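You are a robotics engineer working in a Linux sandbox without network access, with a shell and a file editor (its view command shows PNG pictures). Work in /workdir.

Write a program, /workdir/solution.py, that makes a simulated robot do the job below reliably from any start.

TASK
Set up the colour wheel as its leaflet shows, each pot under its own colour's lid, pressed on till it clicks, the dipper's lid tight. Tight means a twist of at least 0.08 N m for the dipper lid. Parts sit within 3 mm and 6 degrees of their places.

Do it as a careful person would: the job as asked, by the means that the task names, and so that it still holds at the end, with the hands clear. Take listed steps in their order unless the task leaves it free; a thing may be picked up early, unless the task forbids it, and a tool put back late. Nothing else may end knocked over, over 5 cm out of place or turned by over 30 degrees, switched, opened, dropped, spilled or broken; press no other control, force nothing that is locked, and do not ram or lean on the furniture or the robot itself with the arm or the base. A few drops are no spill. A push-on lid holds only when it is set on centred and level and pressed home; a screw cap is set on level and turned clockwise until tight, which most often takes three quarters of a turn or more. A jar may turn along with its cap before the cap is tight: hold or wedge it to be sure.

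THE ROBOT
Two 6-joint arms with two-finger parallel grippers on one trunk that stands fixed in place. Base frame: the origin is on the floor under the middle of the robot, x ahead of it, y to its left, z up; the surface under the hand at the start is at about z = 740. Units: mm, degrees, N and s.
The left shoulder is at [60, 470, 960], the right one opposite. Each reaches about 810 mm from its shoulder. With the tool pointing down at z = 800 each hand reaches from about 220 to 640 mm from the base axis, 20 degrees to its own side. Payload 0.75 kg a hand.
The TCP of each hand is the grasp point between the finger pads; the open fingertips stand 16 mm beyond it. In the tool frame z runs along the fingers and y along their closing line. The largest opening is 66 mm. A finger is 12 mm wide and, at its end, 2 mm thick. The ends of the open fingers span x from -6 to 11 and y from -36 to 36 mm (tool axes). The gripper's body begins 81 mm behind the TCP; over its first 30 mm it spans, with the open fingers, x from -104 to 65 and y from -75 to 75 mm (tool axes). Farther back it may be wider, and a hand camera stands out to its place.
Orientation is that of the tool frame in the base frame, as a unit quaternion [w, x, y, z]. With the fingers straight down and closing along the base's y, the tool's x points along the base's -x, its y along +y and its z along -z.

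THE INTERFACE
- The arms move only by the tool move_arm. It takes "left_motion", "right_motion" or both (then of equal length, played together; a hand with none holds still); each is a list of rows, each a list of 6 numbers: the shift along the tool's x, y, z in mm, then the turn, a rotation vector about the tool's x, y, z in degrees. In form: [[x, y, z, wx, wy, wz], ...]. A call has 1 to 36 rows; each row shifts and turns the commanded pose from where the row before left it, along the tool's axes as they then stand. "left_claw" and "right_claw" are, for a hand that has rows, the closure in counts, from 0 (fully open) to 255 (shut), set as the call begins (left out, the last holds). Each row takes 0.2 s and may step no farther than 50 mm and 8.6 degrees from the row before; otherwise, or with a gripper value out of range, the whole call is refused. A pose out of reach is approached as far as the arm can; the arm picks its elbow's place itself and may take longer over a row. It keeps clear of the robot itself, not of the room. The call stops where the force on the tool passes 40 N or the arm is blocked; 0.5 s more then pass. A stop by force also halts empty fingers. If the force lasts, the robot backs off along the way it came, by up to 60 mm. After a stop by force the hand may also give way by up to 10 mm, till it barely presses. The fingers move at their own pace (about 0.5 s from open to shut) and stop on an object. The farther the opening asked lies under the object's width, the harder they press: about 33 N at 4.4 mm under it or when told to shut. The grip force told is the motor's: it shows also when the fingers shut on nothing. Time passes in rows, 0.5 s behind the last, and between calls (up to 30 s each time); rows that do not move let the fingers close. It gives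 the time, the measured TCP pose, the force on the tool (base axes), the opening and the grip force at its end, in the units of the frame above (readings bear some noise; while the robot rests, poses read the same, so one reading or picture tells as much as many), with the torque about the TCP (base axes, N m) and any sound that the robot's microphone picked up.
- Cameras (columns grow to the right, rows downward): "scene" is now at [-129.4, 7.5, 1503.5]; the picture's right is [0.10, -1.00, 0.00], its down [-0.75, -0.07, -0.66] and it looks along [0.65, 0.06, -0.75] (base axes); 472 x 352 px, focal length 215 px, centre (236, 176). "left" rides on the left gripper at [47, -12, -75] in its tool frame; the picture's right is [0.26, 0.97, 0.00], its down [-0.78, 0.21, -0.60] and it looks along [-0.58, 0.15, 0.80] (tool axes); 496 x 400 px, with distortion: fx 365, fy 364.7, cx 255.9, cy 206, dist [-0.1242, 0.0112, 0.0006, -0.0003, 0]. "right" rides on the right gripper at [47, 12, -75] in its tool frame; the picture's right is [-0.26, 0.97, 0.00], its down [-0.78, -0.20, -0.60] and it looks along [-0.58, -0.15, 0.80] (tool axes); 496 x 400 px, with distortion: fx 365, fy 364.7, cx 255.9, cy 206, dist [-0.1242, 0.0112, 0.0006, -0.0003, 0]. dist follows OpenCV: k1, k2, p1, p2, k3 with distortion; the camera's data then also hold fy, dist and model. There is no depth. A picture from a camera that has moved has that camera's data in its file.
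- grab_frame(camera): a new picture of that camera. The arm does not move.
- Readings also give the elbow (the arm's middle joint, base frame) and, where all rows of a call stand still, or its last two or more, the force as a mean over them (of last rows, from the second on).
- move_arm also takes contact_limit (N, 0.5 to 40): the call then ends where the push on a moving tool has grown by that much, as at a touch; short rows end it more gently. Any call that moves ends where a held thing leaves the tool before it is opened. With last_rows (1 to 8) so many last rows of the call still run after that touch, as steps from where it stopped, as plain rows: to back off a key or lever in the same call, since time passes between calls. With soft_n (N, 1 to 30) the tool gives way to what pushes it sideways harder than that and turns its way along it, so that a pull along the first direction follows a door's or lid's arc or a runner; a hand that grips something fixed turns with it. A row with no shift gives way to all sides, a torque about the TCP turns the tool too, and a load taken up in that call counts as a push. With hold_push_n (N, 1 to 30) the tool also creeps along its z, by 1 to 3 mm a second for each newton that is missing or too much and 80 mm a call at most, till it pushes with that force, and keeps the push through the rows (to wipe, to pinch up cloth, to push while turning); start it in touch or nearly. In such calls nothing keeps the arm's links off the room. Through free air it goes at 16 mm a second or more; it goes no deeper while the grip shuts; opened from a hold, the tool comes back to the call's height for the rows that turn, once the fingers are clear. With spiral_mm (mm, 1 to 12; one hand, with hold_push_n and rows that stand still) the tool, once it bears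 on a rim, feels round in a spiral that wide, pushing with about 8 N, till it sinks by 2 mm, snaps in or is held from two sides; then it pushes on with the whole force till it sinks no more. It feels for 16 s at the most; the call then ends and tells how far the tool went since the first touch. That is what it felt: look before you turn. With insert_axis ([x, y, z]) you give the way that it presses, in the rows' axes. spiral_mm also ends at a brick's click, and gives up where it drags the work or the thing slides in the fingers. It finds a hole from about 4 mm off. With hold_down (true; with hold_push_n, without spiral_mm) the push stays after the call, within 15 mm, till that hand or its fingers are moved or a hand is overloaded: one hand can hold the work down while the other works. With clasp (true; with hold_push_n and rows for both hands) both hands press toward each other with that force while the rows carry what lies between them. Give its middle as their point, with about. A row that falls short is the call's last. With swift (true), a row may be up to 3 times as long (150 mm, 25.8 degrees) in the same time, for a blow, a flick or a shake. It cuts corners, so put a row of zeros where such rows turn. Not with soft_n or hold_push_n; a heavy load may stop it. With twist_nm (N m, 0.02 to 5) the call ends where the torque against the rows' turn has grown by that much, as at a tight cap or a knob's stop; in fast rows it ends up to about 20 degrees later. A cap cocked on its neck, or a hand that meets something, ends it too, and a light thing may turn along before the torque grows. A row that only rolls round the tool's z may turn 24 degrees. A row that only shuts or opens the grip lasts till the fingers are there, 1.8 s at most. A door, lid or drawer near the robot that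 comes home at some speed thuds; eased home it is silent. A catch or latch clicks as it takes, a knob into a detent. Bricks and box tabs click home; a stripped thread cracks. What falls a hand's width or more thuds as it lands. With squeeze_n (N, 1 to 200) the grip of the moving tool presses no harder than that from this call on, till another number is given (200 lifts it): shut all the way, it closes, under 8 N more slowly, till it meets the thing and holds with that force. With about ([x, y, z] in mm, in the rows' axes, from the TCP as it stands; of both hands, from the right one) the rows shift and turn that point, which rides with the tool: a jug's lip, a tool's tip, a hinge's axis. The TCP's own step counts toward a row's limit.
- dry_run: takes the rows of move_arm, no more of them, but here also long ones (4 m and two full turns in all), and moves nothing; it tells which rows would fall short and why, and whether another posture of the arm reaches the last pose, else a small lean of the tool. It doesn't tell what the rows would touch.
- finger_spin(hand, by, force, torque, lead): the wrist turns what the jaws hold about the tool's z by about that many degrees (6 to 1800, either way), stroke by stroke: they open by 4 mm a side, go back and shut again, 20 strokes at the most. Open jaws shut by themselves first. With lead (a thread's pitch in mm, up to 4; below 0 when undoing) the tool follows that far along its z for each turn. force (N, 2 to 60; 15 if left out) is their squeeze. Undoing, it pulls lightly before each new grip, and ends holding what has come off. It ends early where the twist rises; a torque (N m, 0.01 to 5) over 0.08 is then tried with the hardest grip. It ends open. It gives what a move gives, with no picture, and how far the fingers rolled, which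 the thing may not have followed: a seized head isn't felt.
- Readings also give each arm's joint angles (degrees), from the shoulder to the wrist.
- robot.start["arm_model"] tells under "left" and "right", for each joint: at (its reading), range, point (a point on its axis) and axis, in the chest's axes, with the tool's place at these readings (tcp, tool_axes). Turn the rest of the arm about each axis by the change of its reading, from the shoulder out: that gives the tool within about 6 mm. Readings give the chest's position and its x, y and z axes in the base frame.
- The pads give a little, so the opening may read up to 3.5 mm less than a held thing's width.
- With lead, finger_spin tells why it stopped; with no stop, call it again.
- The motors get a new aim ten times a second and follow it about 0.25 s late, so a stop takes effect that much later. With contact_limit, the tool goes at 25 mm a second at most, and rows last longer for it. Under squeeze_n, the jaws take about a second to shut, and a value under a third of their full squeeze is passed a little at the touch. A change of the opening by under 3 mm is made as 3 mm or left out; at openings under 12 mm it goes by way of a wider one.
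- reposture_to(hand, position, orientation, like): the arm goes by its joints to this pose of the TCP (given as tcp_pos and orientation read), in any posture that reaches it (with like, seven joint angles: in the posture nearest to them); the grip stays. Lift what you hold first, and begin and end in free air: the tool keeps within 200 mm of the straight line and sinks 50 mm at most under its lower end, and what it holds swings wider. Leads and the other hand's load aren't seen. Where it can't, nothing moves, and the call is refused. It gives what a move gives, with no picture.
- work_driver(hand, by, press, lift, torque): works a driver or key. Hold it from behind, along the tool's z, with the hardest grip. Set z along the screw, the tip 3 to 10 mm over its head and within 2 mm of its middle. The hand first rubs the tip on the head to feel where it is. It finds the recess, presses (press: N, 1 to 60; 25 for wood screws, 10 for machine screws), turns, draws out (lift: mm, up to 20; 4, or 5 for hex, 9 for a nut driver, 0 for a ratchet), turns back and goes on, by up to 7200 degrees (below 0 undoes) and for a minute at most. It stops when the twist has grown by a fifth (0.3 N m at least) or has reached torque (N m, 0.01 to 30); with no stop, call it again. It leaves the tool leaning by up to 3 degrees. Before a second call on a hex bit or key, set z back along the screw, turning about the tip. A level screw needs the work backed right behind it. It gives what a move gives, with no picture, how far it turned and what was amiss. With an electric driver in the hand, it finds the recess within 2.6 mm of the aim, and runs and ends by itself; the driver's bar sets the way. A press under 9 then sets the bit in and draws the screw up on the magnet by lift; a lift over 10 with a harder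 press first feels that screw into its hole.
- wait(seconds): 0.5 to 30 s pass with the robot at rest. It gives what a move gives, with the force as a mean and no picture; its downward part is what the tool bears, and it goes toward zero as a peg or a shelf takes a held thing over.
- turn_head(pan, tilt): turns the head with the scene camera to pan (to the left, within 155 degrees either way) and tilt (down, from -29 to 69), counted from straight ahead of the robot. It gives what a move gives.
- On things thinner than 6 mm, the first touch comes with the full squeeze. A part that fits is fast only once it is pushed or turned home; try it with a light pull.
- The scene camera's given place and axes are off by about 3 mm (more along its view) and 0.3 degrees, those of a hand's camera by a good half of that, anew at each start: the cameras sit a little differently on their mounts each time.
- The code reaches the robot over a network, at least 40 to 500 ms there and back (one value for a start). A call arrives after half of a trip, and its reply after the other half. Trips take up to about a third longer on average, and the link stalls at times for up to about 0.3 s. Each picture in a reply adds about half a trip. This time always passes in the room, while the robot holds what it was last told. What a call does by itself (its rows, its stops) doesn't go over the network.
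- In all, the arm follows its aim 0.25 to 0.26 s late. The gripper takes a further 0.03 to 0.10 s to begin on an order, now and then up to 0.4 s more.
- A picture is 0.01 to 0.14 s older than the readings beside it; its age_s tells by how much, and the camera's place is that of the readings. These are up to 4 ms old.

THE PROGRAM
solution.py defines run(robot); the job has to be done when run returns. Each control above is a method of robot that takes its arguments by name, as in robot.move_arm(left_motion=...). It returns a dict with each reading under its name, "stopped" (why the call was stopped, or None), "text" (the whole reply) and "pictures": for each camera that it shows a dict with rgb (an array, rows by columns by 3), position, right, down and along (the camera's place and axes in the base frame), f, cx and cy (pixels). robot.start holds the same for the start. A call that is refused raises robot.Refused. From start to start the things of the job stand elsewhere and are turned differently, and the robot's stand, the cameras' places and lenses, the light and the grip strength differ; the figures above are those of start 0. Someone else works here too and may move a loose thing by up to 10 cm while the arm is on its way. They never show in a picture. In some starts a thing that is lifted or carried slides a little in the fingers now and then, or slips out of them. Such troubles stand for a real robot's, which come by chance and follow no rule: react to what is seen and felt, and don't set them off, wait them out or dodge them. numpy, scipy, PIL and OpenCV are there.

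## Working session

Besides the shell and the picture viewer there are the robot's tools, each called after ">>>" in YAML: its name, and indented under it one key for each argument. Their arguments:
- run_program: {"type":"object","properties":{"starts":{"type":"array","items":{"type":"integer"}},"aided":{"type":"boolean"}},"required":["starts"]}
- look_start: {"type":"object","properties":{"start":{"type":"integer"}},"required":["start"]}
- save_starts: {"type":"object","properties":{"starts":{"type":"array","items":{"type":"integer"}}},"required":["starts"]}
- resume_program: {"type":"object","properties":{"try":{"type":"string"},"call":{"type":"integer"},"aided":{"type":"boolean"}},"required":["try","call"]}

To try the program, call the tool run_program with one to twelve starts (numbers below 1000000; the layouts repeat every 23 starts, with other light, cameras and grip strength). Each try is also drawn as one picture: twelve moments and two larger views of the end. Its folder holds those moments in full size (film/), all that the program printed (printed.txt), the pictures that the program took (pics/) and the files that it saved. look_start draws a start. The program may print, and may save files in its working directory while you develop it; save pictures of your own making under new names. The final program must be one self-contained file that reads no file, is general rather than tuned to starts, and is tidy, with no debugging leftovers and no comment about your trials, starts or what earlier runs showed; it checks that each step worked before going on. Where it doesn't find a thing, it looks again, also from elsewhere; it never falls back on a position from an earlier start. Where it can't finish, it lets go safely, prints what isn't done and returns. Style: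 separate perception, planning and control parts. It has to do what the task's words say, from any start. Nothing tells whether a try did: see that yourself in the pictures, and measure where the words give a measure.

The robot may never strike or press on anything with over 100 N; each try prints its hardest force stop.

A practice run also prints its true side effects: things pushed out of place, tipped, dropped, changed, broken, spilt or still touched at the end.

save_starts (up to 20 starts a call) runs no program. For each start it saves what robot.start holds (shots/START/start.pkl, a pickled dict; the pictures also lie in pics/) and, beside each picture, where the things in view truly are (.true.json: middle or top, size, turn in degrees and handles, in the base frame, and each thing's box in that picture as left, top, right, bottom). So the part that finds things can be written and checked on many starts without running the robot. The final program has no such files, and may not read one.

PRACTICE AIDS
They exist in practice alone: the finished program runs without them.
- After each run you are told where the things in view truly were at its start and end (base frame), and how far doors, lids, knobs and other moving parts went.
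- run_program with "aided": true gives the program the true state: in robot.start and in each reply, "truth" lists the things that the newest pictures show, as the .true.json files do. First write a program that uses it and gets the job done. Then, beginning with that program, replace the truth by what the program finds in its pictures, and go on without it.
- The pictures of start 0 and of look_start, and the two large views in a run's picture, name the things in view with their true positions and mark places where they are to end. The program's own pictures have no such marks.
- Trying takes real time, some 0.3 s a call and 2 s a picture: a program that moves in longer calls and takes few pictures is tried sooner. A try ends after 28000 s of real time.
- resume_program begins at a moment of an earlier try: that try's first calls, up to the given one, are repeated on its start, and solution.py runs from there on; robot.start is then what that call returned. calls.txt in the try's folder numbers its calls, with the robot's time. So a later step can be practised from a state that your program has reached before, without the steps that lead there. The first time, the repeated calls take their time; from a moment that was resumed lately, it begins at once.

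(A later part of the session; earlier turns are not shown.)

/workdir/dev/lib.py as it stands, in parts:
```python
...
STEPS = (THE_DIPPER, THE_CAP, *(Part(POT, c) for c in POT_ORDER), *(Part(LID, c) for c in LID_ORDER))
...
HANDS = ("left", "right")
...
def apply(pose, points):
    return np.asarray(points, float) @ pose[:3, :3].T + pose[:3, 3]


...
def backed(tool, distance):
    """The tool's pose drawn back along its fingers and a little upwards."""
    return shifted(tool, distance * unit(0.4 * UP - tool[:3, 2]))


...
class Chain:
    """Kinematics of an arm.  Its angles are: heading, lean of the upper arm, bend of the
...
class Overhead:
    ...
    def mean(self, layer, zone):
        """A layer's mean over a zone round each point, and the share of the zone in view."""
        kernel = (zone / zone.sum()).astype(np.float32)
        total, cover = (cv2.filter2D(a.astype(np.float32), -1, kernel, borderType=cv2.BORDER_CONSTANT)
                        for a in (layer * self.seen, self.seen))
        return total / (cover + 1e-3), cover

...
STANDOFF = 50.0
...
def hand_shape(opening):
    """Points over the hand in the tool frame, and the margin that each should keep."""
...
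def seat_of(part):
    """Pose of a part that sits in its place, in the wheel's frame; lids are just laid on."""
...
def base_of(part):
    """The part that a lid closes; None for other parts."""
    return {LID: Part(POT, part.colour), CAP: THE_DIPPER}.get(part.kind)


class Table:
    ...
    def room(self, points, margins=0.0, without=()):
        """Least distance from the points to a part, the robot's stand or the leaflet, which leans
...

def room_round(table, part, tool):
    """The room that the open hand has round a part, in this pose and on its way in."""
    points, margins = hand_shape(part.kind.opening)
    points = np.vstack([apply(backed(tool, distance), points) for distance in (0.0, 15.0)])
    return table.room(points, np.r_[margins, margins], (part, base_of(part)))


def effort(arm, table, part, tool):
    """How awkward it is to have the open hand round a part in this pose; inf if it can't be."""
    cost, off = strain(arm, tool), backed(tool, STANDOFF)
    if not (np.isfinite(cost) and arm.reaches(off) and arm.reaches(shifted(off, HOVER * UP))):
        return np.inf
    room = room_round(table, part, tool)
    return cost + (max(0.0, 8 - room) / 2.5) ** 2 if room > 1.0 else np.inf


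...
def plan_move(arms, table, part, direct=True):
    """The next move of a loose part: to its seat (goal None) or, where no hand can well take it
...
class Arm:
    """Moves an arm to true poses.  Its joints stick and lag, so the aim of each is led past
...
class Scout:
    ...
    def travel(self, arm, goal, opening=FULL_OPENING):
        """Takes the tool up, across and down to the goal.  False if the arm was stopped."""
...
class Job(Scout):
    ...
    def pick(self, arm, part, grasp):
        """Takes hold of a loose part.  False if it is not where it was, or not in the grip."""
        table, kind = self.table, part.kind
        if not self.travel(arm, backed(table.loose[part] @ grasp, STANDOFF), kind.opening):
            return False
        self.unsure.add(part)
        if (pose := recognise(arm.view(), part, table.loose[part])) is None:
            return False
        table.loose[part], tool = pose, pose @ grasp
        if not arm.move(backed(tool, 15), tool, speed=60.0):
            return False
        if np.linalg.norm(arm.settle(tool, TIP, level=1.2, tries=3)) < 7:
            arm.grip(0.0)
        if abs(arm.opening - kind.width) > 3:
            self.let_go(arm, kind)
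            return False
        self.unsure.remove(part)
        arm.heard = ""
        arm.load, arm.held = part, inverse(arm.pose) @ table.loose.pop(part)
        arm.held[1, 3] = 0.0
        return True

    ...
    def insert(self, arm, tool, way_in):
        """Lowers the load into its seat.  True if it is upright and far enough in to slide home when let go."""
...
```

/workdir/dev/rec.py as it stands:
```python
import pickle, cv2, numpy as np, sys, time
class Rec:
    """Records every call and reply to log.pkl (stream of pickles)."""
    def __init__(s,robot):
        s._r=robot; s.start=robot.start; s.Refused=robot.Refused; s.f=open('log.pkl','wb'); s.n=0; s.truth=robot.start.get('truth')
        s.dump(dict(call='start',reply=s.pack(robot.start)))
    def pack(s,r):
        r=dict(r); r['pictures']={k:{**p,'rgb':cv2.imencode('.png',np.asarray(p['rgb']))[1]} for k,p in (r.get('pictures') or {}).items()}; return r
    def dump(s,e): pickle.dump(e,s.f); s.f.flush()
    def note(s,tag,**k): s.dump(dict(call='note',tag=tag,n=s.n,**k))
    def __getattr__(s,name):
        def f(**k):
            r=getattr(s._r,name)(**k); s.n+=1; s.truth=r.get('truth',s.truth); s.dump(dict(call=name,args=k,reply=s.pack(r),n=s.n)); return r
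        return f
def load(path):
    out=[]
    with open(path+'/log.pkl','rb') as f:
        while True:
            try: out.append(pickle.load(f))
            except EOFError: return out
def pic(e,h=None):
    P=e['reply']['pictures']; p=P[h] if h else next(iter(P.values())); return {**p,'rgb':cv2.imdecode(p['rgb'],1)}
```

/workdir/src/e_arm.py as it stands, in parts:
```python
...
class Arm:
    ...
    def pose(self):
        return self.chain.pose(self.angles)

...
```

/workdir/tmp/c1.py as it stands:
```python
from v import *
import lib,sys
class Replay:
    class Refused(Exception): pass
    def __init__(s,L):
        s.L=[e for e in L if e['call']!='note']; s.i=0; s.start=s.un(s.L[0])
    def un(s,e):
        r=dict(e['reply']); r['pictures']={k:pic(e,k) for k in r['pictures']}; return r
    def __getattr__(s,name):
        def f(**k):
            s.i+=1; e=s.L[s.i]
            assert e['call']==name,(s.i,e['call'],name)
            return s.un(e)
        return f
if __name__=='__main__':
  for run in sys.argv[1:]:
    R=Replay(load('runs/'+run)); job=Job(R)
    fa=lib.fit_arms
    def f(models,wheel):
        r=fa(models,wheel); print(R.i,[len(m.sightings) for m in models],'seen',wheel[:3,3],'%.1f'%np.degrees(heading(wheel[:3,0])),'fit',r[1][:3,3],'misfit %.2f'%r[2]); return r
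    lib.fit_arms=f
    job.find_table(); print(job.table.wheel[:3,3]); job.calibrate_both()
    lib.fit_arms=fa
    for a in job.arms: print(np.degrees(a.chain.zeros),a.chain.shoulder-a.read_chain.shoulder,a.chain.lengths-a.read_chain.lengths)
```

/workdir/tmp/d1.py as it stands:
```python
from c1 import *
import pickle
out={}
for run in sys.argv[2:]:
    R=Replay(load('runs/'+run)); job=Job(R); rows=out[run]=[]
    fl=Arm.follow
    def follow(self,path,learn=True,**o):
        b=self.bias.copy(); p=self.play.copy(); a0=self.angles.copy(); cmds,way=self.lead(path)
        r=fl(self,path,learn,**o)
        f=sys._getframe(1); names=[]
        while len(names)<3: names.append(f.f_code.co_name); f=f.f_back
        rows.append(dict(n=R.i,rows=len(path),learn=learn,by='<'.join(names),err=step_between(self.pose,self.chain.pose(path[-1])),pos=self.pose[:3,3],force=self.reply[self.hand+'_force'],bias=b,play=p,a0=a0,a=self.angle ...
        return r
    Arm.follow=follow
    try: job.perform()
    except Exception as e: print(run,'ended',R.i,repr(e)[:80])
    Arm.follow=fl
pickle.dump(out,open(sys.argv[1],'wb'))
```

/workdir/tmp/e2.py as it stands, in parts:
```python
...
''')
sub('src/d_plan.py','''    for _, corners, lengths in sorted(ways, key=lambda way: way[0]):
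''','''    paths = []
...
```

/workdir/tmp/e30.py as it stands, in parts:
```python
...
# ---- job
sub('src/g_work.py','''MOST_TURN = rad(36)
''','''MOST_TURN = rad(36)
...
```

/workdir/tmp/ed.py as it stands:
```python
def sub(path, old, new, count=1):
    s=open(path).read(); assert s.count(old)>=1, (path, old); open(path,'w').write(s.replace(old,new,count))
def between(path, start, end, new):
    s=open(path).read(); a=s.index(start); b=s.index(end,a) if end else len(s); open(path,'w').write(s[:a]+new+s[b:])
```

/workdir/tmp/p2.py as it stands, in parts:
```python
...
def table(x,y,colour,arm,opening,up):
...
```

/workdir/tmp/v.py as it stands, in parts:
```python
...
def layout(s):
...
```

```bash
cd /workdir && (python3 tmp/d1.py tmp/f041a.pkl 041_start146 041_start150 041_start151 041_start152 041_start153 041_start154 & python3 tmp/d1.py tmp/f041b.pkl 041_start155 041_start156 041_start157 041_start158 041_start159 041_start160; wait); cat > tmp/d8.py <<'E'
from v import *
import pickle
D={**pickle.load(open('tmp/f041a.pkl','rb')),**pickle.load(open('tmp/f041b.pkl','rb'))}
ch=Chain([60,0,960],[1,1,1])
allr=[]
for run,rows in D.items():
    E=[]
    for i,r in enumerate(rows):
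        if r['by'].startswith('move<pick'):
            R=ch.pose(r['want'])[:3,:3]; y=R[:,1]; e=r['err'][:3]
            j=i+1
            while rows[j]['by'].startswith(('settle<pick','move<settle<pick')): j+=1
            E.append((r['n'],e@y,e[2],np.degrees(r['want'][0]-r['a'][0]),r['way'][0],rows[i-1]['way'][0],np.degrees(r['want'][0]-r['a0'][0]),np.degrees(r['play'][0]),j-i-1))
    E=np.array(E); allr.append(E)
    print(run,len(E),'y rms %.1f max %.1f'%(E[:,1].std(),np.abs(E[:,1]).max()),'z',E[:,2].min().round(1),E[:,2].max().round(1),'play0',E[:,7].min().round(2),E[:,7].max().round(2),'settles',E[:,8].mean().round(1))
    for e in E:
        if abs(e[1])>3.8: print('    ',e)
A=np.vstack(allr); print(len(A),np.percentile(np.abs(A[:,1]),[50,80,90,95,99]))
E
python3 tmp/d8.py
```

```text
041_start146 26 y rms 1.5 max 3.6 z -2.2 2.0 play0 0.24 0.44 settles 2.5
041_start150 22 y rms 1.1 max 2.3 z -2.5 1.4 play0 0.18 0.35 settles 1.4
041_start151 27 y rms 1.4 max 3.1 z -2.5 2.4 play0 0.27 0.45 settles 1.0
041_start152 24 y rms 1.6 max 5.4 z -2.3 1.9 play0 0.24 0.39 settles 1.2
     [531.    -5.36   1.12  -0.45   1.    -1.    -0.09   0.38   1.  ]
041_start153 22 y rms 1.6 max 3.2 z -2.1 1.4 play0 0.28 0.42 settles 1.7
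041_start154 21 y rms 1.6 max 3.4 z -1.1 1.3 play0 0.34 0.45 settles 1.5
041_start155 23 y rms 1.6 max 3.8 z -4.1 2.4 play0 0.18 0.38 settles 1.7
041_start156 22 y rms 1.5 max 2.5 z -2.1 2.0 play0 0.24 0.37 settles 1.6
041_start157 23 y rms 1.4 max 3.0 z -3.0 4.3 play0 0.29 0.46 settles 1.2
041_start158 29 y rms 1.8 max 6.8 z -6.8 2.3 play0 0.26 0.52 settles 1.3
     [563.    -3.92  -1.08   0.33  -1.     1.    -1.53   0.33   3.  ]
     [728.    -6.8   -6.84  -0.58   1.    -1.     0.15   0.52   3.  ]
041_start159 26 y rms 1.3 max 2.4 z -2.2 1.3 play0 0.24 0.41 settles 1.5
041_start160 25 y rms 1.2 max 2.4 z -1.9 2.1 play0 0.28 0.48 settles 1.4
290 [0.99 1.93 2.34 2.85 3.81]
```

```bash
cd /workdir && awk '$1>=90 && $1<=200' runs/041_start155/trace.txt | cut -c1-170 | head -50; grep -n "^POT\|^LID\|^DIPPER\|^CAP\|Kind" src/a_head.py
```

```text
  93    < recognise purple lid [311.7  67.  791.5]<0.5@148 = [312.3  66.3 791. ]<0.2@164
  93    < hover R [305.5  74.6 759.4]<135.8@130 = 
  94    < settle R [304.9  75.3 766.5]<136.1@130 [ 8.8  0.1 18.5] = [ 1.3 -0.1 -0.8]
  95    < lower R [304.9  75.3 760. ]<136.1@130 = 0.60
  98    < let_go R lid = None
  98   < set_down = None
  98  < carry = None
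  98  > install dipper
  98   > carry dipper
 102    < recognise dipper [614.7 297.  801.5]<0.0@5 = [614.  298.1 801.5]<0.0@22
 108    < recognise dipper [614.  298.1 801.5]<0.0@22 = None
 108    < recognise dipper [614.  298.1 801.5]<0.0@22 = None
 108    < recognise dipper [614.  298.1 801.5]<0.0@22 = None
 108    < locate_foot  = False
 108    traces 2
 114    < find_pose dipper [618.2 293.6 775. ] = None
 122    < find_pose dipper [618.2 293.6 775. ] = None
 124    < recognise dipper [614.  298.1 801.5]<0.0@22 = None
 130    < recognise dipper [614.  298.1 801.5]<0.0@22 = None
 130    < recognise dipper [614.  298.1 801.5]<0.0@22 = None
 130    < recognise dipper [614.  298.1 801.5]<0.0@22 = None
 130    < locate_foot  = False
 130    traces 2
 136    < find_pose dipper [679.5 334.6 775. ] = None
 142    < find_pose dipper [669.5 386.6 763. ] = None
 144    < recognise dipper [614.  298.1 801.5]<0.0@22 = None
 150    < recognise dipper [614.  298.1 801.5]<0.0@22 = None
 150    < recognise dipper [614.  298.1 801.5]<0.0@22 = None
 150    < recognise dipper [614.  298.1 801.5]<0.0@22 = None
 150    < locate_foot  = False
 150    traces 2
 156    < find_pose dipper [539.3 275.6 775. ] = [529.8 272.  799.8]<2.7@-114
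 156    < recognise dipper [530.2 273.  801.5]<0.0@-114 = [529.4 272.2 801.5]<0.0@157
 156    < recognise dipper [530.2 273.  801.5]<0.0@-114 = [528.6 272.4 801.5]<0.0@-2
 156    < recognise dipper [530.2 273.  801.5]<0.0@-114 = [530.4 271.7 801.4]<0.0@68
 156    < orient_dipper  = 0.57
 156    < locate_foot  = True
 156    < locate dipper = None
 156    plan dipper [530.4 271.7 801.4]<0.0@68 Move(5.0 L lean 27 goal None)
 158    < recognise dipper [530.4 271.7 801.4]<0.0@68 = [529.1 272.7 801.7]<0.1@150
 161    < settle L [528.3 273.5 799.1]<152.9@-47 [ 3.2  0.  16.5] = [ 1.   0.5 -0.1]
 162    < pick L dipper [-0.2  1.2 -2.6]<153.0@-80 = True
 162    > seat L
 166     < recognise dipper [512.2 -36.9 848.6]<0.6@-106 = [512.7 -37.1 848.8]<0.6@-85
 166     < hover L [514.7 -39.2 805.1]<153.2@-49 = 
 166     wheel True [ 0.4 -0.  -0.5] -0.1
 166     < check_seat L = True
 173     < settle L [514.  -38.3 817.9]<153.0@-49 [20.2 -0.2 42.3] = [ 1.3 -1.   2.7]
 174     < settle L [514.  -38.3 813.9]<153.0@-49 [20.2 -0.2 42.3] = [ 0.4 -0.2  1.8]
 175     < lower L [514.  -38.3 804.4]<153.0@-49 11.00 = 2.32
28:POT_ORDER = ("pink", "red", "orange", "yellow", "green", "teal", "blue", "purple")
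29:LID_ORDER = ("green", "teal", "blue", "purple", "pink", "red", "orange", "yellow")
45:Kind = namedtuple("Kind", "name radius height face width opening depth inset")
46:POT = Kind("pot", 15.0, 34.0, 11.7, 28.5, 40.0, 10.5, 4.0)
47:LID = Kind("lid", 16.5, 10.0, 12.6, 31.5, 43.0, 6.5, 0.0)
48:DIPPER = Kind("dipper", 26.5, 49.5, 19.8, 43.3, 57.0, 16.0, 4.0)
49:CAP = Kind("dipper lid", 24.0, 12.0, 24.0, 47.9, 61.0, 6.5, 0.0)
68:LID_LAID, CAP_LAID, CAP_HOME = 5.4, 8.7, 4.5
```

```bash
cd /workdir && cat > tmp/e4.py <<'E'
import sys; sys.path.insert(0,'tmp')
from ed import *
between('src/d_plan.py','def room_round(','def effort(','''def room_round(table, part, tool, extra=0.0):
    """The room that the open hand has round a part, in this pose and on its way in."""
    points, margins = hand_shape(part.kind.opening + extra)
    points = np.vstack([apply(backed(tool, distance), points) for distance in (0.0, 15.0)])
    return table.room(points, np.r_[margins, margins], (part, base_of(part)))


def opening_for(table, part, tool):
    """The opening with which to come down on a part: the wider, the more room the hand has to spare."""
    extras = (extra for extra in (8.0, 4.0) if room_round(table, part, tool, 2 * extra) > 4)
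    return part.kind.opening + next(extras, 0.0)


''')
sub('src/g_work.py','''        table, kind = self.table, part.kind
        if not self.travel(arm, backed(table.loose[part] @ grasp, STANDOFF), kind.opening):
''','''        table, kind, tool = self.table, part.kind, self.table.loose[part] @ grasp
        if not self.travel(arm, backed(tool, STANDOFF), opening_for(table, part, tool)):
''')
E
python3 tmp/e4.py; dev/build.sh hook.py; cat > tmp/p13.py <<'E'
from v import *
import lib,pickle,collections
C=collections.Counter()
for s in (0,7,8,9,13,21,22):
    class P: start=pickle.load(open('shots/%d/start.pkl'%s,'rb'))
    arms=[Arm(P,h) for h in HANDS]; t=layout(s); txt=[]
    for part in STEPS:
        if part not in t.loose: t.seated[part]=seat_of(part); continue
        for k in range(4):
            m=plan_move(arms,t,part)
            if m.arm is None: break
            tool=t.loose[part]@m.grasp
            e=opening_for(t,part,tool)-part.kind.opening; txt.append('%d(%.0f)'%(e,min(99,room_round(t,part,tool)))); C[e]+=1
            if m.goal is None: break
            t.loose[part]=m.goal
        t.loose.pop(part,None); t.seated[part]=seat_of(part)
    print(s,' '.join(txt),flush=True)
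print(C)
E
python3 tmp/p13.py
```

```text
0 8(29) 8(15) 8(24) 8(44) 8(13) 8(31) 8(39) 8(94) 8(77) 8(41) 8(33) 8(24) 8(42) 8(48) 8(42) 8(37) 8(71) 8(38)
7 8(45) 8(32) 8(10) 8(31) 8(65) 8(42) 8(43) 8(28) 8(40) 8(77) 8(99) 8(49) 8(28) 8(58) 8(26) 8(99) 8(53)
8 8(43) 8(32) 8(29) 8(38) 8(28) 8(42) 8(99) 8(43) 8(70) 8(35) 8(48) 8(28) 8(37) 8(14) 8(29) 8(75) 8(32) 8(76) 8(56) 8(48) 8(41)
9 8(75) 8(23) 8(50) 8(27) 8(28) 8(43) 0(2) 8(7) 8(13) 8(48) 8(7) 8(9) 8(41) 8(9) 8(21) 8(22) 8(22) 8(68) 8(21) 8(60) 8(8) 8(39) 8(27) 8(38) 8(28)
13 8(42) 4(10) 8(35) 8(10) 8(10) 8(13) 8(42) 8(56) 8(43) 8(21) 8(28) 8(83) 8(48) 8(99) 4(10) 8(24) 8(68) 8(33) 8(47) 8(29) 8(31) 8(91) 8(80)
21 8(58) 8(30) 8(15) 8(15) 8(38) 8(32) 8(37) 8(23) 8(65) 8(99) 8(20) 8(39) 0(39) 8(18) 8(38) 8(8) 8(65) 8(65) 8(63)
22 8(38) 8(43) 8(14) 8(11) 8(49) 8(44) 8(51) 8(11) 8(35) 8(13) 8(43) 8(52) 8(11) 8(28) 8(99) 8(35) 8(45) 8(37) 8(32) 8(35) 8(78) 8(72)
Counter({8.0: 141, 0.0: 2, 4.0: 2})
```

>>> run_program:
  starts: [161,162,163,164,165,166,167,168,169,170,171,172]

```text
start 161: the program ran to its end; ended at 1237 s after 775 calls; force stops 0; side effects: none; picture: runs/042_start161/film.png
truly, at the start (base frame, mm): colour wheel disc middle [510.0, 60.0, 760.0], turned -90.0 degrees; yellow paint pot middle [450.0, 260.0, 769.0], turned -123.0 degrees; orange paint pot middle [628.0, 281.0, 769.0], turned -147.0 degrees; red paint pot middle [454.0, 404.0, 769.0], turned -104.0 degrees; pink paint pot middle [653.0, 107.0, 769.0], turned -71.0 degrees; purple paint pot middle [399.0, 198.0, 769.0], turned -167.0 degrees; blue paint pot middle [400.0, 396.0, 769.0], turned 170.0 degrees; teal paint pot middle [438.0, 317.0, 769.0], turned 11.0 degrees; green paint pot middle [344.0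, 302.0, 757.0], turned 43.0 degrees; water dipper middle [639.0, 360.0, 777.0], turned 64.0 degrees; yellow pot lid middle [326.0, -266.0, 745.0], turned -18.0 degrees; orange pot lid middle [443.0, -296.0, 757.0], turned 68.0 degrees; red pot lid middle [645.0, -132.0, 757.0], turned -36.0 degrees; pink pot lid middle [388.0, -81.0, 753.0], turned 71.0 degrees; purple pot lid middle [542.0, -81.0, 757.0], turned 103.0 degrees; blue pot lid middle [433.0, -156.0, 757.0], turned -90.0 degrees
truly, at the end (base frame, mm): colour wheel disc middle [511.0, 60.0, 760.0], turned -90.0 degrees; yellow paint pot middle [578.0, 59.0, 774.0], turned -92.0 degrees; orange paint pot middle [559.0, 12.0, 774.0], turned 174.0 degrees; water dipper middle [510.0, 60.0, 782.0], turned 28.0 degrees; yellow pot lid middle [578.0, 59.0, 790.0], turned 52.0 degrees; orange pot lid middle [559.0, 12.0, 790.0], turned -14.0 degrees; red pot lid middle [511.0, -8.0, 790.0], turned 15.0 degrees; pink pot lid middle [462.0, 12.0, 790.0], turned -64.0 degrees; purple pot lid middle [442.0, 60.0, 790.0], turned 122.0 degrees; blue pot lid middle [463.0, 108.0, 790.0], turned -50.0 degrees; teal pot lid middle [511.0, 128.0, 790.0], turned 8.0 degrees; green pot lid middle [559.0, 108.0, 790.0], turned -178.0 degrees; dipper lid middle [510.0, 60.0, 805.0], turned -47.0 degrees
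calls 775 cpu 37

start 162: the program ran to its end; ended at 1107 s after 757 calls; force stops 0; side effects: none; picture: runs/042_start162/film.png
truly, at the start (base frame, mm): colour wheel disc middle [510.0, 10.0, 760.0], turned -90.0 degrees; yellow paint pot middle [380.0, 12.0, 757.0], turned -96.0 degrees; orange paint pot middle [651.0, 188.0, 769.0], turned -71.0 degrees; red paint pot middle [448.0, 196.0, 769.0], turned 104.0 degrees; pink paint pot middle [569.0, 226.0, 769.0], turned -90.0 degrees; purple paint pot middle [354.0, 272.0, 757.0], turned 89.0 degrees; blue paint pot middle [440.0, 277.0, 769.0], turned -152.0 degrees; teal paint pot middle [506.0, 218.0, 769.0], turned 82.0 degrees; green paint pot middle [444.0, 347.0, 769.0], turned 143.0 degrees; water dipper middle [623.0, 329.0, 777.0], turned 30.0 degrees; yellow pot lid middle [504.0, -269.0, 757.0], turned 128.0 degrees; orange pot lid middle [374.0, -303.0, 745.0], turned 36.0 degrees; red pot lid middle [654.0, -165.0, 757.0], turned 63.0 degrees; pink pot lid middle [472.0, -154.0, 757.0], turned 1.0 degrees; purple pot lid middle [560.0, -129.0, 757.0], turned 7.0 degrees; blue pot lid middle [433.0, -206.0, 757.0], turned -90.0 degrees
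truly, at the end (base frame, mm): colour wheel disc middle [511.0, 10.0, 760.0], turned -90.0 degrees; yellow paint pot middle [579.0, 9.0, 774.0], turned -37.0 degrees; red paint pot middle [511.0, -58.0, 774.0], turned 64.0 degrees; pink paint pot middle [463.0, -38.0, 774.0], turned -99.0 degrees; purple paint pot middle [443.0, 10.0, 774.0], turned 119.0 degrees; blue paint pot middle [463.0, 57.0, 774.0], turned -152.0 degrees; teal paint pot middle [511.0, 77.0, 774.0], turned 72.0 degrees; green paint pot middle [559.0, 57.0, 774.0], turned 151.0 degrees; water dipper middle [511.0, 10.0, 782.0], turned -30.0 degrees; yellow pot lid middle [579.0, 9.0, 790.0], turned 38.0 degrees; orange pot lid middle [559.0, -38.0, 790.0], turned 117.0 degrees; red pot lid middle [511.0, -58.0, 790.0], turned 53.0 degrees; pink pot lid middle [463.0, -38.0, 790.0], turned 11.0 degrees; purple pot lid middle [443.0, 10.0, 790.0], turned 27.0 degrees; blue pot lid middle [463.0, 57.0, 790.0], turned -119.0 degrees; teal pot lid middle [511.0, 77.0, 790.0], turned -57.0 degrees
calls 757 cpu 37

start 163: the program ran to its end; ended at 1093 s after 792 calls; force stops 0; side effects: none; picture: runs/042_start163/film.png
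truly, at the start (base frame, mm): colour wheel disc middle [510.0, 60.0, 760.0], turned -90.0 degrees; yellow paint pot middle [501.0, 276.0, 769.0], turned -90.0 degrees; orange paint pot middle [587.0, 211.0, 769.0], turned 103.0 degrees; red paint pot middle [446.0, 207.0, 769.0], turned -98.0 degrees; pink paint pot middle [657.0, 160.0, 769.0], turned -76.0 degrees; purple paint pot middle [348.0, 334.0, 757.0], turned -104.0 degrees; blue paint pot middle [342.0, 278.0, 757.0], turned 42.0 degrees; teal paint pot middle [378.0, 219.0, 757.0], turned -46.0 degrees; green paint pot middle [427.0, 317.0, 769.0], turned 145.0 degrees; water dipper middle [533.0, 412.0, 777.0], turned 28.0 degrees; yellow pot lid middle [495.0, -223.0, 757.0], turned -155.0 degrees; orange pot lid middle [401.0, -283.0, 757.0], turned -45.0 degrees; red pot lid middle [569.0, -156.0, 757.0], turned -90.0 degrees; pink pot lid middle [322.0, -42.0, 745.0], turned 99.0 degrees; purple pot lid middle [647.0, -109.0, 757.0], turned 147.0 degrees; blue pot lid middle [364.0, -132.0, 745.0], turned -36.0 degrees
truly, at the end (base frame, mm): colour wheel disc middle [510.0, 60.0, 760.0], turned -90.0 degrees; yellow paint pot middle [579.0, 60.0, 774.0], turned -61.0 degrees; orange paint pot middle [559.0, 12.0, 774.0], turned 84.0 degrees; water dipper middle [510.0, 60.0, 782.0], turned -30.0 degrees; yellow pot lid middle [579.0, 60.0, 790.0], turned -85.0 degrees; orange pot lid middle [559.0, 12.0, 790.0], turned 72.0 degrees; red pot lid middle [511.0, -8.0, 790.0], turned -90.0 degrees; pink pot lid middle [462.0, 12.0, 790.0], turned 121.0 degrees; purple pot lid middle [443.0, 60.0, 790.0], turned -173.0 degrees; blue pot lid middle [462.0, 108.0, 790.0], turned 6.0 degrees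; teal pot lid middle [510.0, 128.0, 790.0], turned -40.0 degrees; green pot lid middle [558.0, 108.0, 790.0], turned -47.0 degrees; dipper lid middle [510.0, 60.0, 805.0], turned -153.0 degrees
calls 792 cpu 46

start 164: the program ran to its end; ended at 1094 s after 785 calls; force stops 0; side effects: none; picture: runs/042_start164/film.png
truly, at the start (base frame, mm): colour wheel disc middle [510.0, -40.0, 760.0], turned -90.0 degrees; yellow paint pot middle [415.0, 315.0, 769.0], turned 128.0 degrees; orange paint pot middle [551.0, 138.0, 769.0], turned 114.0 degrees; red paint pot middle [370.0, 237.0, 757.0], turned -160.0 degrees; pink paint pot middle [629.0, 108.0, 769.0], turned 173.0 degrees; purple paint pot middle [351.0, 164.0, 757.0], turned 152.0 degrees; blue paint pot middle [484.0, 247.0, 769.0], turned 85.0 degrees; teal paint pot middle [473.0, 114.0, 769.0], turned 145.0 degrees; green paint pot middle [407.0, 93.0, 769.0], turned -66.0 degrees; water dipper middle [636.0, 190.0, 777.0], turned 73.0 degrees; yellow pot lid middle [399.0, -341.0, 757.0], turned 136.0 degrees; orange pot lid middle [509.0, -367.0, 757.0], turned 70.0 degrees; red pot lid middle [659.0, -186.0, 757.0], turned 177.0 degrees; pink pot lid middle [433.0, -190.0, 757.0], turned -90.0 degrees; purple pot lid middle [665.0, -135.0, 757.0], turned 23.0 degrees; blue pot lid middle [295.0, -191.0, 745.0], turned 151.0 degrees
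truly, at the end (base frame, mm): colour wheel disc middle [510.0, -40.0, 760.0], turned -90.0 degrees; yellow paint pot middle [578.0, -41.0, 774.0], turned 137.0 degrees; orange paint pot middle [557.0, -89.0, 774.0], turned 97.0 degrees; red paint pot middle [509.0, -108.0, 774.0], turned 180.0 degrees; green paint pot middle [559.0, 7.0, 774.0], turned -30.0 degrees; water dipper middle [510.0, -40.0, 782.0], turned 31.0 degrees; yellow pot lid middle [578.0, -41.0, 790.0], turned -124.0 degrees; orange pot lid middle [557.0, -89.0, 790.0], turned 110.0 degrees; red pot lid middle [509.0, -108.0, 790.0], turned 176.0 degrees; pink pot lid middle [462.0, -88.0, 790.0], turned -70.0 degrees; purple pot lid middle [442.0, -40.0, 790.0], turned 12.0 degrees; blue pot lid middle [463.0, 8.0, 790.0], turned -160.0 degrees; teal pot lid middle [511.0, 27.0, 790.0], turned -21.0 degrees; green pot lid middle [559.0, 7.0, 790.0], turned -8.0 degrees; dipper lid middle [510.0, -40.0, 805.0], turned -146.0 degrees
calls 785 cpu 38

start 165: the program ran to its end; ended at 1204 s after 837 calls; force stops 0; side effects: none; picture: runs/042_start165/film.png
truly, at the start (base frame, mm): colour wheel disc middle [510.0, -40.0, 760.0], turned -90.0 degrees; yellow paint pot middle [373.0, 274.0, 757.0], turned 58.0 degrees; orange paint pot middle [593.0, 152.0, 769.0], turned 15.0 degrees; red paint pot middle [424.0, 301.0, 769.0], turned 94.0 degrees; pink paint pot middle [661.0, 135.0, 769.0], turned 121.0 degrees; purple paint pot middle [354.0, 207.0, 757.0], turned -168.0 degrees; blue paint pot middle [343.0, 143.0, 755.0], turned 99.0 degrees; teal paint pot middle [485.0, 288.0, 769.0], turned 73.0 degrees; green paint pot middle [482.0, 215.0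, 769.0], turned 111.0 degrees; water dipper middle [651.0, 225.0, 777.0], turned -70.0 degrees; yellow pot lid middle [428.0, -385.0, 757.0], turned -17.0 degrees; orange pot lid middle [287.0, -273.0, 745.0], turned -92.0 degrees; red pot lid middle [630.0, -248.0, 757.0], turned 114.0 degrees; pink pot lid middle [328.0, -113.0, 745.0], turned -60.0 degrees; purple pot lid middle [567.0, -246.0, 757.0], turned 46.0 degrees; blue pot lid middle [301.0, -172.0, 745.0], turned -163.0 degrees
truly, at the end (base frame, mm): colour wheel disc middle [511.0, -40.0, 760.0], turned -90.0 degrees; yellow paint pot middle [579.0, -39.0, 774.0], turned 19.0 degrees; orange paint pot middle [559.0, -88.0, 774.0], turned -6.0 degrees; red paint pot middle [511.0, -107.0, 774.0], turned 54.0 degrees; pink paint pot middle [463.0, -88.0, 774.0], turned 112.0 degrees; purple paint pot middle [443.0, -40.0, 774.0], turned -137.0 degrees; blue paint pot middle [463.0, 9.0, 774.0], turned 95.0 degrees; teal paint pot middle [511.0, 28.0, 774.0], turned 53.0 degrees; green paint pot middle [559.0, 9.0, 774.0], turned 130.0 degrees; water dipper middle [511.0, -40.0, 782.0], turned -89.0 degrees; yellow pot lid middle [579.0, -39.0, 790.0], turned 92.0 degrees; orange pot lid middle [559.0, -88.0, 790.0], turned -171.0 degrees; red pot lid middle [511.0, -107.0, 790.0], turned 124.0 degrees; pink pot lid middle [463.0, -88.0, 790.0], turned -50.0 degrees; purple pot lid middle [443.0, -40.0, 790.0], turned 67.0 degrees; blue pot lid middle [463.0, 9.0, 790.0], turned -113.0 degrees
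calls 837 cpu 53

start 166: the program ran to its end; ended at 904 s after 513 calls; force stops 0; side effects: none; picture: runs/042_start166/film.png
truly, at the start (base frame, mm): colour wheel disc middle [510.0, 10.0, 760.0], turned -90.0 degrees; yellow paint pot middle [347.0, 256.0, 757.0], turned 26.0 degrees; orange paint pot middle [617.0, 220.0, 769.0], turned -144.0 degrees; red paint pot middle [353.0, 315.0, 757.0], turned -146.0 degrees; pink paint pot middle [664.0, 131.0, 769.0], turned -143.0 degrees; purple paint pot middle [443.0, 271.0, 769.0], turned -157.0 degrees; blue paint pot middle [419.0, 344.0, 769.0], turned 31.0 degrees; teal paint pot middle [447.0, 159.0, 769.0], turned -163.0 degrees; green paint pot middle [482.0, 372.0, 769.0], turned -104.0 degrees; water dipper middle [521.0, 306.0, 777.0], turned -79.0 degrees; yellow pot lid middle [429.0, -306.0, 757.0], turned -165.0 degrees; orange pot lid middle [497.0, -340.0, 757.0], turned 32.0 degrees; red pot lid middle [581.0, -147.0, 757.0], turned -178.0 degrees; pink pot lid middle [446.0, -183.0, 757.0], turned 31.0 degrees; purple pot lid middle [647.0, -191.0, 757.0], turned -172.0 degrees; blue pot lid middle [339.0, -177.0, 745.0], turned -149.0 degrees
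truly, at the end (base frame, mm): colour wheel disc middle [510.0, 11.0, 760.0], turned -90.0 degrees; yellow paint pot middle [578.0, 11.0, 774.0], turned -85.0 degrees; orange paint pot middle [558.0, -38.0, 774.0], turned 157.0 degrees; red paint pot middle [510.0, -57.0, 774.0], turned -177.0 degrees; pink paint pot middle [462.0, -37.0, 774.0], turned -142.0 degrees; purple paint pot middle [443.0, 11.0, 774.0], turned -147.0 degrees; blue paint pot middle [463.0, 59.0, 774.0], turned 12.0 degrees; teal paint pot middle [510.0, 79.0, 774.0], turned -166.0 degrees; green paint pot middle [558.0, 59.0, 774.0], turned -174.0 degrees; water dipper middle [510.0, 11.0, 782.0], turned -91.0 degrees; yellow pot lid middle [429.0, -306.0, 757.0], turned -165.0 degrees; orange pot lid middle [497.0, -340.0, 757.0], turned 32.0 degrees; pink pot lid middle [446.0, -183.0, 757.0], turned 31.0 degrees; blue pot lid middle [339.0, -177.0, 745.0], turned -149.0 degrees; teal pot lid middle [501.0, -206.0, 757.0], turned -90.0 degrees; green pot lid middle [623.0, 30.0, 766.0], turned 77.0 degrees
Stopped: no hand can take the green lid to its place.
Not done: green lid, teal lid, blue lid, purple lid, pink lid, red lid, orange lid, yellow lid
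calls 513 cpu 47

start 167: the program ran to its end; ended at 1788 s after 948 calls; force stops 0; side effects: none; picture: runs/042_start167/film.png
truly, at the start (base frame, mm): colour wheel disc middle [510.0, -140.0, 760.0], turned -90.0 degrees; yellow paint pot middle [492.0, 171.0, 769.0], turned 1.0 degrees; orange paint pot middle [655.0, -197.0, 769.0], turned 30.0 degrees; red paint pot middle [490.0, 28.0, 769.0], turned 175.0 degrees; pink paint pot middle [666.0, -128.0, 769.0], turned -123.0 degrees; purple paint pot middle [371.0, 69.0, 757.0], turned 179.0 degrees; blue paint pot middle [397.0, 224.0, 769.0], turned 97.0 degrees; teal paint pot middle [469.0, 223.0, 769.0], turned 125.0 degrees; green paint pot middle [361.0, 162.0, 757.0], turned -167.0 degrees; water dipper middle [572.0, 234.0, 777.0], turned 92.0 degrees; yellow pot lid middle [299.0, -397.0, 745.0], turned -94.0 degrees; orange pot lid middle [431.0, -482.0, 757.0], turned 75.0 degrees; red pot lid middle [594.0, -363.0, 757.0], turned 113.0 degrees; pink pot lid middle [460.0, -282.0, 757.0], turned -34.0 degrees; purple pot lid middle [655.0, -261.0, 757.0], turned -136.0 degrees; blue pot lid middle [338.0, -246.0, 745.0], turned -158.0 degrees
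truly, at the end (base frame, mm): colour wheel disc middle [509.0, -140.0, 760.0], turned -90.0 degrees; yellow paint pot middle [577.0, -141.0, 774.0], turned -39.0 degrees; red paint pot middle [510.0, -208.0, 774.0], turned -169.0 degrees; pink paint pot middle [461.0, -188.0, 774.0], turned -83.0 degrees; purple paint pot middle [442.0, -140.0, 774.0], turned 140.0 degrees; blue paint pot middle [461.0, -92.0, 774.0], turned 24.0 degrees; teal paint pot middle [510.0, -72.0, 774.0], turned 84.0 degrees; green paint pot middle [558.0, -92.0, 774.0], turned 171.0 degrees; water dipper middle [509.0, -140.0, 782.0], turned 30.0 degrees; yellow pot lid middle [577.0, -141.0, 790.0], turned -165.0 degrees; orange pot lid middle [557.0, -189.0, 790.0], turned 54.0 degrees; red pot lid middle [510.0, -208.0, 790.0], turned 143.0 degrees; pink pot lid middle [461.0, -188.0, 790.0], turned -3.0 degrees; purple pot lid middle [442.0, -140.0, 790.0], turned -116.0 degrees; blue pot lid middle [461.0, -92.0, 790.0], turned -148.0 degrees; teal pot lid middle [510.0, -72.0, 790.0], turned -70.0 degrees
calls 948 cpu 141

start 168: the program ran to its end; ended at 1059 s after 753 calls; force stops 0; side effects: none; picture: runs/042_start168/film.png
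truly, at the start (base frame, mm): colour wheel disc middle [515.0, -40.0, 760.0], turned -90.0 degrees; yellow paint pot middle [365.0, -121.0, 757.0], turned -105.0 degrees; orange paint pot middle [630.0, 178.0, 769.0], turned -162.0 degrees; red paint pot middle [418.0, 246.0, 769.0], turned -39.0 degrees; pink paint pot middle [623.0, 117.0, 769.0], turned -167.0 degrees; purple paint pot middle [459.0, 315.0, 769.0], turned -42.0 degrees; blue paint pot middle [452.0, 122.0, 769.0], turned -58.0 degrees; teal paint pot middle [348.0, 156.0, 757.0], turned 148.0 degrees; green paint pot middle [367.0, 304.0, 757.0], turned 40.0 degrees; water dipper middle [529.0, 307.0, 777.0], turned -84.0 degrees; yellow pot lid middle [354.0, -339.0, 745.0], turned -41.0 degrees; orange pot lid middle [502.0, -402.0, 757.0], turned -128.0 degrees; red pot lid middle [655.0, -246.0, 757.0], turned 89.0 degrees; pink pot lid middle [393.0, -202.0, 753.0], turned 143.0 degrees; purple pot lid middle [601.0, -200.0, 757.0], turned -93.0 degrees; blue pot lid middle [439.0, -257.0, 757.0], turned -90.0 degrees
truly, at the end (base frame, mm): colour wheel disc middle [516.0, -39.0, 760.0], turned -90.0 degrees; yellow paint pot middle [584.0, -39.0, 774.0], turned -164.0 degrees; orange paint pot middle [564.0, -87.0, 774.0], turned 177.0 degrees; red paint pot middle [517.0, -107.0, 774.0], turned -89.0 degrees; pink paint pot middle [468.0, -87.0, 774.0], turned 142.0 degrees; purple paint pot middle [448.0, -39.0, 774.0], turned -112.0 degrees; blue paint pot middle [468.0, 8.0, 774.0], turned -58.0 degrees; teal paint pot middle [515.0, 28.0, 774.0], turned 137.0 degrees; green paint pot middle [564.0, 9.0, 774.0], turned -90.0 degrees; water dipper middle [516.0, -39.0, 782.0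], turned -150.0 degrees; yellow pot lid middle [584.0, -39.0, 790.0], turned -141.0 degrees; orange pot lid middle [564.0, -87.0, 790.0], turned -119.0 degrees; red pot lid middle [517.0, -107.0, 790.0], turned 88.0 degrees; pink pot lid middle [468.0, -87.0, 790.0], turned 15.0 degrees; purple pot lid middle [448.0, -39.0, 790.0], turned -74.0 degrees; blue pot lid middle [468.0, 8.0, 790.0], turned -100.0 degrees
calls 753 cpu 39

start 169: the program ran to its end; ended at 3058 s after 1745 calls; force stops 0; side effects: none; picture: runs/042_start169/film.png
truly, at the start (base frame, mm): colour wheel disc middle [510.0, -90.0, 760.0], turned -90.0 degrees; yellow paint pot middle [507.0, 279.0, 769.0], turned -69.0 degrees; orange paint pot middle [565.0, 101.0, 769.0], turned 111.0 degrees; red paint pot middle [460.0, 150.0, 769.0], turned 178.0 degrees; pink paint pot middle [619.0, 66.0, 769.0], turned 127.0 degrees; purple paint pot middle [368.0, 56.0, 755.0], turned -89.0 degrees; blue paint pot middle [380.0, 131.0, 757.0], turned -145.0 degrees; teal paint pot middle [368.0, 229.0, 757.0], turned -4.0 degrees; green paint pot middle [488.0, 80.0, 769.0], turned 160.0 degrees; water dipper middle [610.0, 186.0, 777.0], turned 36.0 degrees; yellow pot lid middle [321.0, -366.0, 745.0], turned 23.0 degrees; orange pot lid middle [384.0, -440.0, 752.0], turned 14.0 degrees; red pot lid middle [587.0, -257.0, 757.0], turned -14.0 degrees; pink pot lid middle [497.0, -299.0, 757.0], turned -5.0 degrees; purple pot lid middle [643.0, -233.0, 757.0], turned 126.0 degrees; blue pot lid middle [397.0, -263.0, 757.0], turned -10.0 degrees
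truly, at the end (base frame, mm): colour wheel disc middle [509.0, -90.0, 760.0], turned -90.0 degrees; red paint pot middle [508.0, -158.0, 774.0], turned 146.0 degrees; water dipper middle [509.0, -90.0, 782.0], turned -30.0 degrees; yellow pot lid middle [321.0, -366.0, 745.0], turned 23.0 degrees; orange pot lid middle [383.0, -439.0, 752.0], turned 13.0 degrees; pink pot lid middle [461.0, -138.0, 790.0], turned 23.0 degrees; purple pot lid middle [440.0, -90.0, 790.0], turned 154.0 degrees; blue pot lid middle [461.0, -42.0, 790.0], turned -31.0 degrees; teal pot lid middle [509.0, -22.0, 790.0], turned 73.0 degrees; green pot lid middle [557.0, -42.0, 790.0], turned -106.0 degrees; dipper lid middle [509.0, -90.0, 805.0], turned -57.0 degrees
Stopped: the red lid could not be found.
Not done: red lid, orange lid, yellow lid
calls 1745 cpu 504

start 170: the program ran to its end; ended at 1511 s after 974 calls; force stops 0; side effects: none; picture: runs/042_start170/film.png
truly, at the start (base frame, mm): colour wheel disc middle [520.0, -36.0, 760.0], turned -89.0 degrees; yellow paint pot middle [353.0, 124.0, 755.0], turned 87.0 degrees; orange paint pot middle [660.0, 31.0, 769.0], turned 68.0 degrees; red paint pot middle [491.0, 176.0, 769.0], turned -89.0 degrees; pink paint pot middle [625.0, 149.0, 769.0], turned 175.0 degrees; purple paint pot middle [343.0, 169.0, 757.0], turned 14.0 degrees; blue paint pot middle [348.0, 238.0, 755.0], turned 88.0 degrees; teal paint pot middle [421.0, 173.0, 769.0], turned 89.0 degrees; green paint pot middle [365.0, 330.0, 755.0], turned -92.0 degrees; water dipper middle [538.0, 299.0, 777.0], turned -2.0 degrees; yellow pot lid middle [489.0, -369.0, 757.0], turned -58.0 degrees; orange pot lid middle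 [315.0, -297.0, 745.0], turned 74.0 degrees; red pot lid middle [628.0, -251.0, 757.0], turned 160.0 degrees; pink pot lid middle [338.0, -113.0, 745.0], turned -61.0 degrees; purple pot lid middle [562.0, -196.0, 757.0], turned 138.0 degrees; blue pot lid middle [429.0, -234.0, 757.0], turned 83.0 degrees
truly, at the end (base frame, mm): colour wheel disc middle [520.0, -35.0, 760.0], turned -89.0 degrees; yellow paint pot middle [588.0, -34.0, 774.0], turned 5.0 degrees; red paint pot middle [521.0, -103.0, 774.0], turned -147.0 degrees; pink paint pot middle [473.0, -84.0, 774.0], turned 125.0 degrees; purple paint pot middle [452.0, -36.0, 774.0], turned 43.0 degrees; blue paint pot middle [471.0, 12.0, 774.0], turned 152.0 degrees; teal paint pot middle [519.0, 33.0, 774.0], turned 88.0 degrees; green paint pot middle [567.0, 14.0, 774.0], turned -80.0 degrees; water dipper middle [520.0, -35.0, 782.0], turned -91.0 degrees; red pot lid middle [521.0, -103.0, 790.0], turned 171.0 degrees; pink pot lid middle [473.0, -84.0, 790.0], turned -70.0 degrees; purple pot lid middle [452.0, -36.0, 790.0], turned 159.0 degrees; blue pot lid middle [471.0, 12.0, 790.0], turned 124.0 degrees; teal pot lid middle [519.0, 33.0, 790.0], turned 170.0 degrees; green pot lid middle [567.0, 14.0, 790.0], turned 76.0 degrees; dipper lid middle [520.0, -35.0, 805.0], turned 11.0 degrees
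calls 974 cpu 85

start 171: the program ran to its end; ended at 1414 s after 823 calls; force stops 0; side effects: none; picture: runs/042_start171/film.png
truly, at the start (base frame, mm): colour wheel disc middle [510.0, -90.0, 760.0], turned -90.0 degrees; yellow paint pot middle [487.0, 179.0, 769.0], turned -108.0 degrees; orange paint pot middle [565.0, 104.0, 769.0], turned -30.0 degrees; red paint pot middle [492.0, 282.0, 769.0], turned 132.0 degrees; pink paint pot middle [623.0, 69.0, 769.0], turned 74.0 degrees; purple paint pot middle [420.0, 96.0, 769.0], turned -167.0 degrees; blue paint pot middle [367.0, 213.0, 757.0], turned 99.0 degrees; teal paint pot middle [352.0, -202.0, 757.0], turned -14.0 degrees; green paint pot middle [428.0, 271.0, 769.0], turned -38.0 degrees; water dipper middle [633.0, 136.0, 777.0], turned 100.0 degrees; yellow pot lid middle [423.0, -462.0, 757.0], turned -152.0 degrees; orange pot lid middle [289.0, -320.0, 745.0], turned -141.0 degrees; red pot lid middle [667.0, -201.0, 757.0], turned -29.0 degrees; pink pot lid middle [351.0, -305.0, 745.0], turned 5.0 degrees; purple pot lid middle [623.0, -314.0, 757.0], turned -159.0 degrees; blue pot lid middle [449.0, -288.0, 757.0], turned -19.0 degrees
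truly, at the end (base frame, mm): colour wheel disc middle [511.0, -90.0, 760.0], turned -90.0 degrees; yellow paint pot middle [579.0, -90.0, 774.0], turned -180.0 degrees; orange paint pot middle [558.0, -138.0, 774.0], turned -32.0 degrees; red paint pot middle [510.0, -157.0, 774.0], turned 101.0 degrees; pink paint pot middle [463.0, -138.0, 774.0], turned 4.0 degrees; purple paint pot middle [443.0, -89.0, 774.0], turned -157.0 degrees; blue paint pot middle [463.0, -42.0, 774.0], turned 42.0 degrees; teal paint pot middle [511.0, -22.0, 774.0], turned -43.0 degrees; green paint pot middle [559.0, -42.0, 774.0], turned -109.0 degrees; water dipper middle [511.0, -90.0, 782.0], turned 28.0 degrees; red pot lid middle [510.0, -157.0, 790.0], turned -31.0 degrees; pink pot lid middle [463.0, -138.0, 790.0], turned 34.0 degrees; purple pot lid middle [443.0, -89.0, 790.0], turned -130.0 degrees; blue pot lid middle [463.0, -42.0, 790.0], turned 0.0 degrees; teal pot lid middle [511.0, -22.0, 790.0], turned -80.0 degrees; green pot lid middle [559.0, -42.0, 790.0], turned 150.0 degrees
calls 823 cpu 40

start 172: the program ran to its end; ended at 1286 s after 866 calls; force stops 0; side effects: none; picture: runs/042_start172/film.png
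truly, at the start (base frame, mm): colour wheel disc middle [510.0, -40.0, 760.0], turned -90.0 degrees; yellow paint pot middle [430.0, 212.0, 769.0], turned -128.0 degrees; orange paint pot middle [653.0, -22.0, 769.0], turned -75.0 degrees; red paint pot middle [344.0, 249.0, 757.0], turned 178.0 degrees; pink paint pot middle [630.0, 95.0, 769.0], turned -126.0 degrees; purple paint pot middle [367.0, 130.0, 755.0], turned 90.0 degrees; blue paint pot middle [421.0, 274.0, 769.0], turned 4.0 degrees; teal paint pot middle [367.0, -150.0, 757.0], turned 37.0 degrees; green paint pot middle [460.0, 342.0, 769.0], turned 162.0 degrees; water dipper middle [633.0, 292.0, 777.0], turned -105.0 degrees; yellow pot lid middle [342.0, -361.0, 745.0], turned -26.0 degrees; orange pot lid middle [457.0, -406.0, 757.0], turned -20.0 degrees; red pot lid middle [664.0, -212.0, 757.0], turned -57.0 degrees; pink pot lid middle [433.0, -190.0, 757.0], turned -90.0 degrees; purple pot lid middle [592.0, -219.0, 757.0], turned -144.0 degrees; blue pot lid middle [433.0, -256.0, 757.0], turned -90.0 degrees
truly, at the end (base frame, mm): colour wheel disc middle [511.0, -39.0, 760.0], turned -90.0 degrees; yellow paint pot middle [579.0, -39.0, 774.0], turned 139.0 degrees; orange paint pot middle [558.0, -88.0, 774.0], turned -3.0 degrees; red paint pot middle [511.0, -107.0, 774.0], turned 128.0 degrees; green paint pot middle [559.0, 8.0, 774.0], turned -145.0 degrees; water dipper middle [511.0, -40.0, 782.0], turned -150.0 degrees; yellow pot lid middle [579.0, -39.0, 790.0], turned -125.0 degrees; orange pot lid middle [558.0, -88.0, 790.0], turned -20.0 degrees; red pot lid middle [511.0, -107.0, 790.0], turned -56.0 degrees; pink pot lid middle [463.0, -87.0, 790.0],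 turned -78.0 degrees; purple pot lid middle [443.0, -39.0, 790.0], turned -123.0 degrees; blue pot lid middle [463.0, 9.0, 790.0], turned -100.0 degrees; teal pot lid middle [511.0, 29.0, 790.0], turned -90.0 degrees; green pot lid middle [559.0, 8.0, 790.0], turned -20.0 degrees; dipper lid middle [511.0, -40.0, 805.0], turned -53.0 degrees
calls 866 cpu 55
```

```bash
cd /workdir; cp -r src src_bak_042; awk '$1>=455' runs/042_start166/trace.txt | cut -c1-175 | head -50
```

```text
 456    < recognise green lid [ 508.  -142.9  762. ]<0.0@-38 = [ 507.9 -142.9  761.9]<0.0@-30
 456    < locate green lid = None
 456    plan green lid [ 507.9 -142.9  761.9]<0.0@-30 Move(4.7 R lean 8 goal [352.1   8.  750. ]<0.0@0)
 459    < recognise green lid [ 507.9 -142.9  761.9]<0.0@-30 = [ 506.9 -143.7  762. ]<0.0@-38
 460    < settle R [ 508.  -142.8  772.3]<172.0@40 [ 3.2  0.  16.5] = [ 0.4 -0.4  0.6]
 461    < pick R green lid [ 1.1  0.9 10.4]<172.0@40 = True
 461    > set_down R [352.1   8.  750. ]<0.0@0
 465     < recognise green lid [357.8  15.3 792.5]<0.6@100 = [357.8  16.4 792.7]<0.4@136
 465     < hover R [353.7  10.7 760.6]<171.8@59 = 
 467     < settle R [353.7   9.6 766.8]<172.2@59 [ 4.8  0.6 19.3] = [0.4 0.6 0.6]
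 468     < lower R [353.7   9.6 760.3]<172.2@59 = 1.75
 471     < let_go R lid = None
 471    < set_down = None
 471   < carry = None
 471   > carry green lid
 474    < recognise green lid [351.8  10.2 750. ]<0.0@0 = [354.4  11.2 750. ]<0.0@-31
 474    < locate green lid = None
 474    plan green lid [354.4  11.2 750. ]<0.0@-31 Move(0.7 L lean 22 goal None)
 479    < recognise green lid [354.4  11.2 750. ]<0.0@-31 = [353.8   8.6 750.1]<0.0@116
 482    < settle L [352.9  10.2 760.7]<158.0@-60 [ 3.2  0.  16.5] = [-0.2 -1.1  0.4]
 483    < pick L green lid [-0.9  1.6 10.6]<158.0@-60 = True
 483    > seat L
 487     < recognise green lid [564.7  56.1 833.7]<0.6@-30 = [564.5  56.2 833.7]<0.3@-20
 487     < hover L [563.7  56.8 805.4]<158.1@-41 = 
 487     wheel True [-0.7  1.1  0.4] 0.0
 487     < recognise green pot [564.5  56.4 790.9]<0.1@-42 [3.  3.  0.5 0.  0.  0. ] = [565.   56.3 790.9]<0.2@18
 487     < check_seat L = True
 488     !! left stopped in row 5 (left hand): the held thing left the tool; the commanded pose is now the measured one None [563.4  57.8 819.4] [0.3, -0.1, 2.1] [0.07, 0.01, 
 488     SLIP
 488   < carry = None
 488   > carry green lid
 495    < find_pose green lid [564.7  56.7 774. ] = [565.9  55.4 789.7]<5.3@-77
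 501    < find_pose green lid [565.   56.3 791.2] = [566.5  55.8 789.8]<4.3@-49
 503    < recognise green lid [564.7  56.7 779. ]<0.0@0 = None
 503    traces 4
 509    < find_pose green lid [612.9  31.9 785.5] = [625.3  29.1 762.5]<141.7@-171
 509    < locate green lid = None
 509    plan green lid [625.3  29.1 762.5]<141.7@-171 Move(inf None lean None goal None)
 509    > make_room green lid
 509     plan green lid [625.3  29.1 762.5]<141.7@-171 Move(inf None lean None goal None)
 509     plan green lid [625.3  29.1 762.5]<141.7@-171 Move(inf None lean None goal None)
 509     plan green lid [625.3  29.1 762.5]<141.7@-171 Move(inf None lean None goal None)
```

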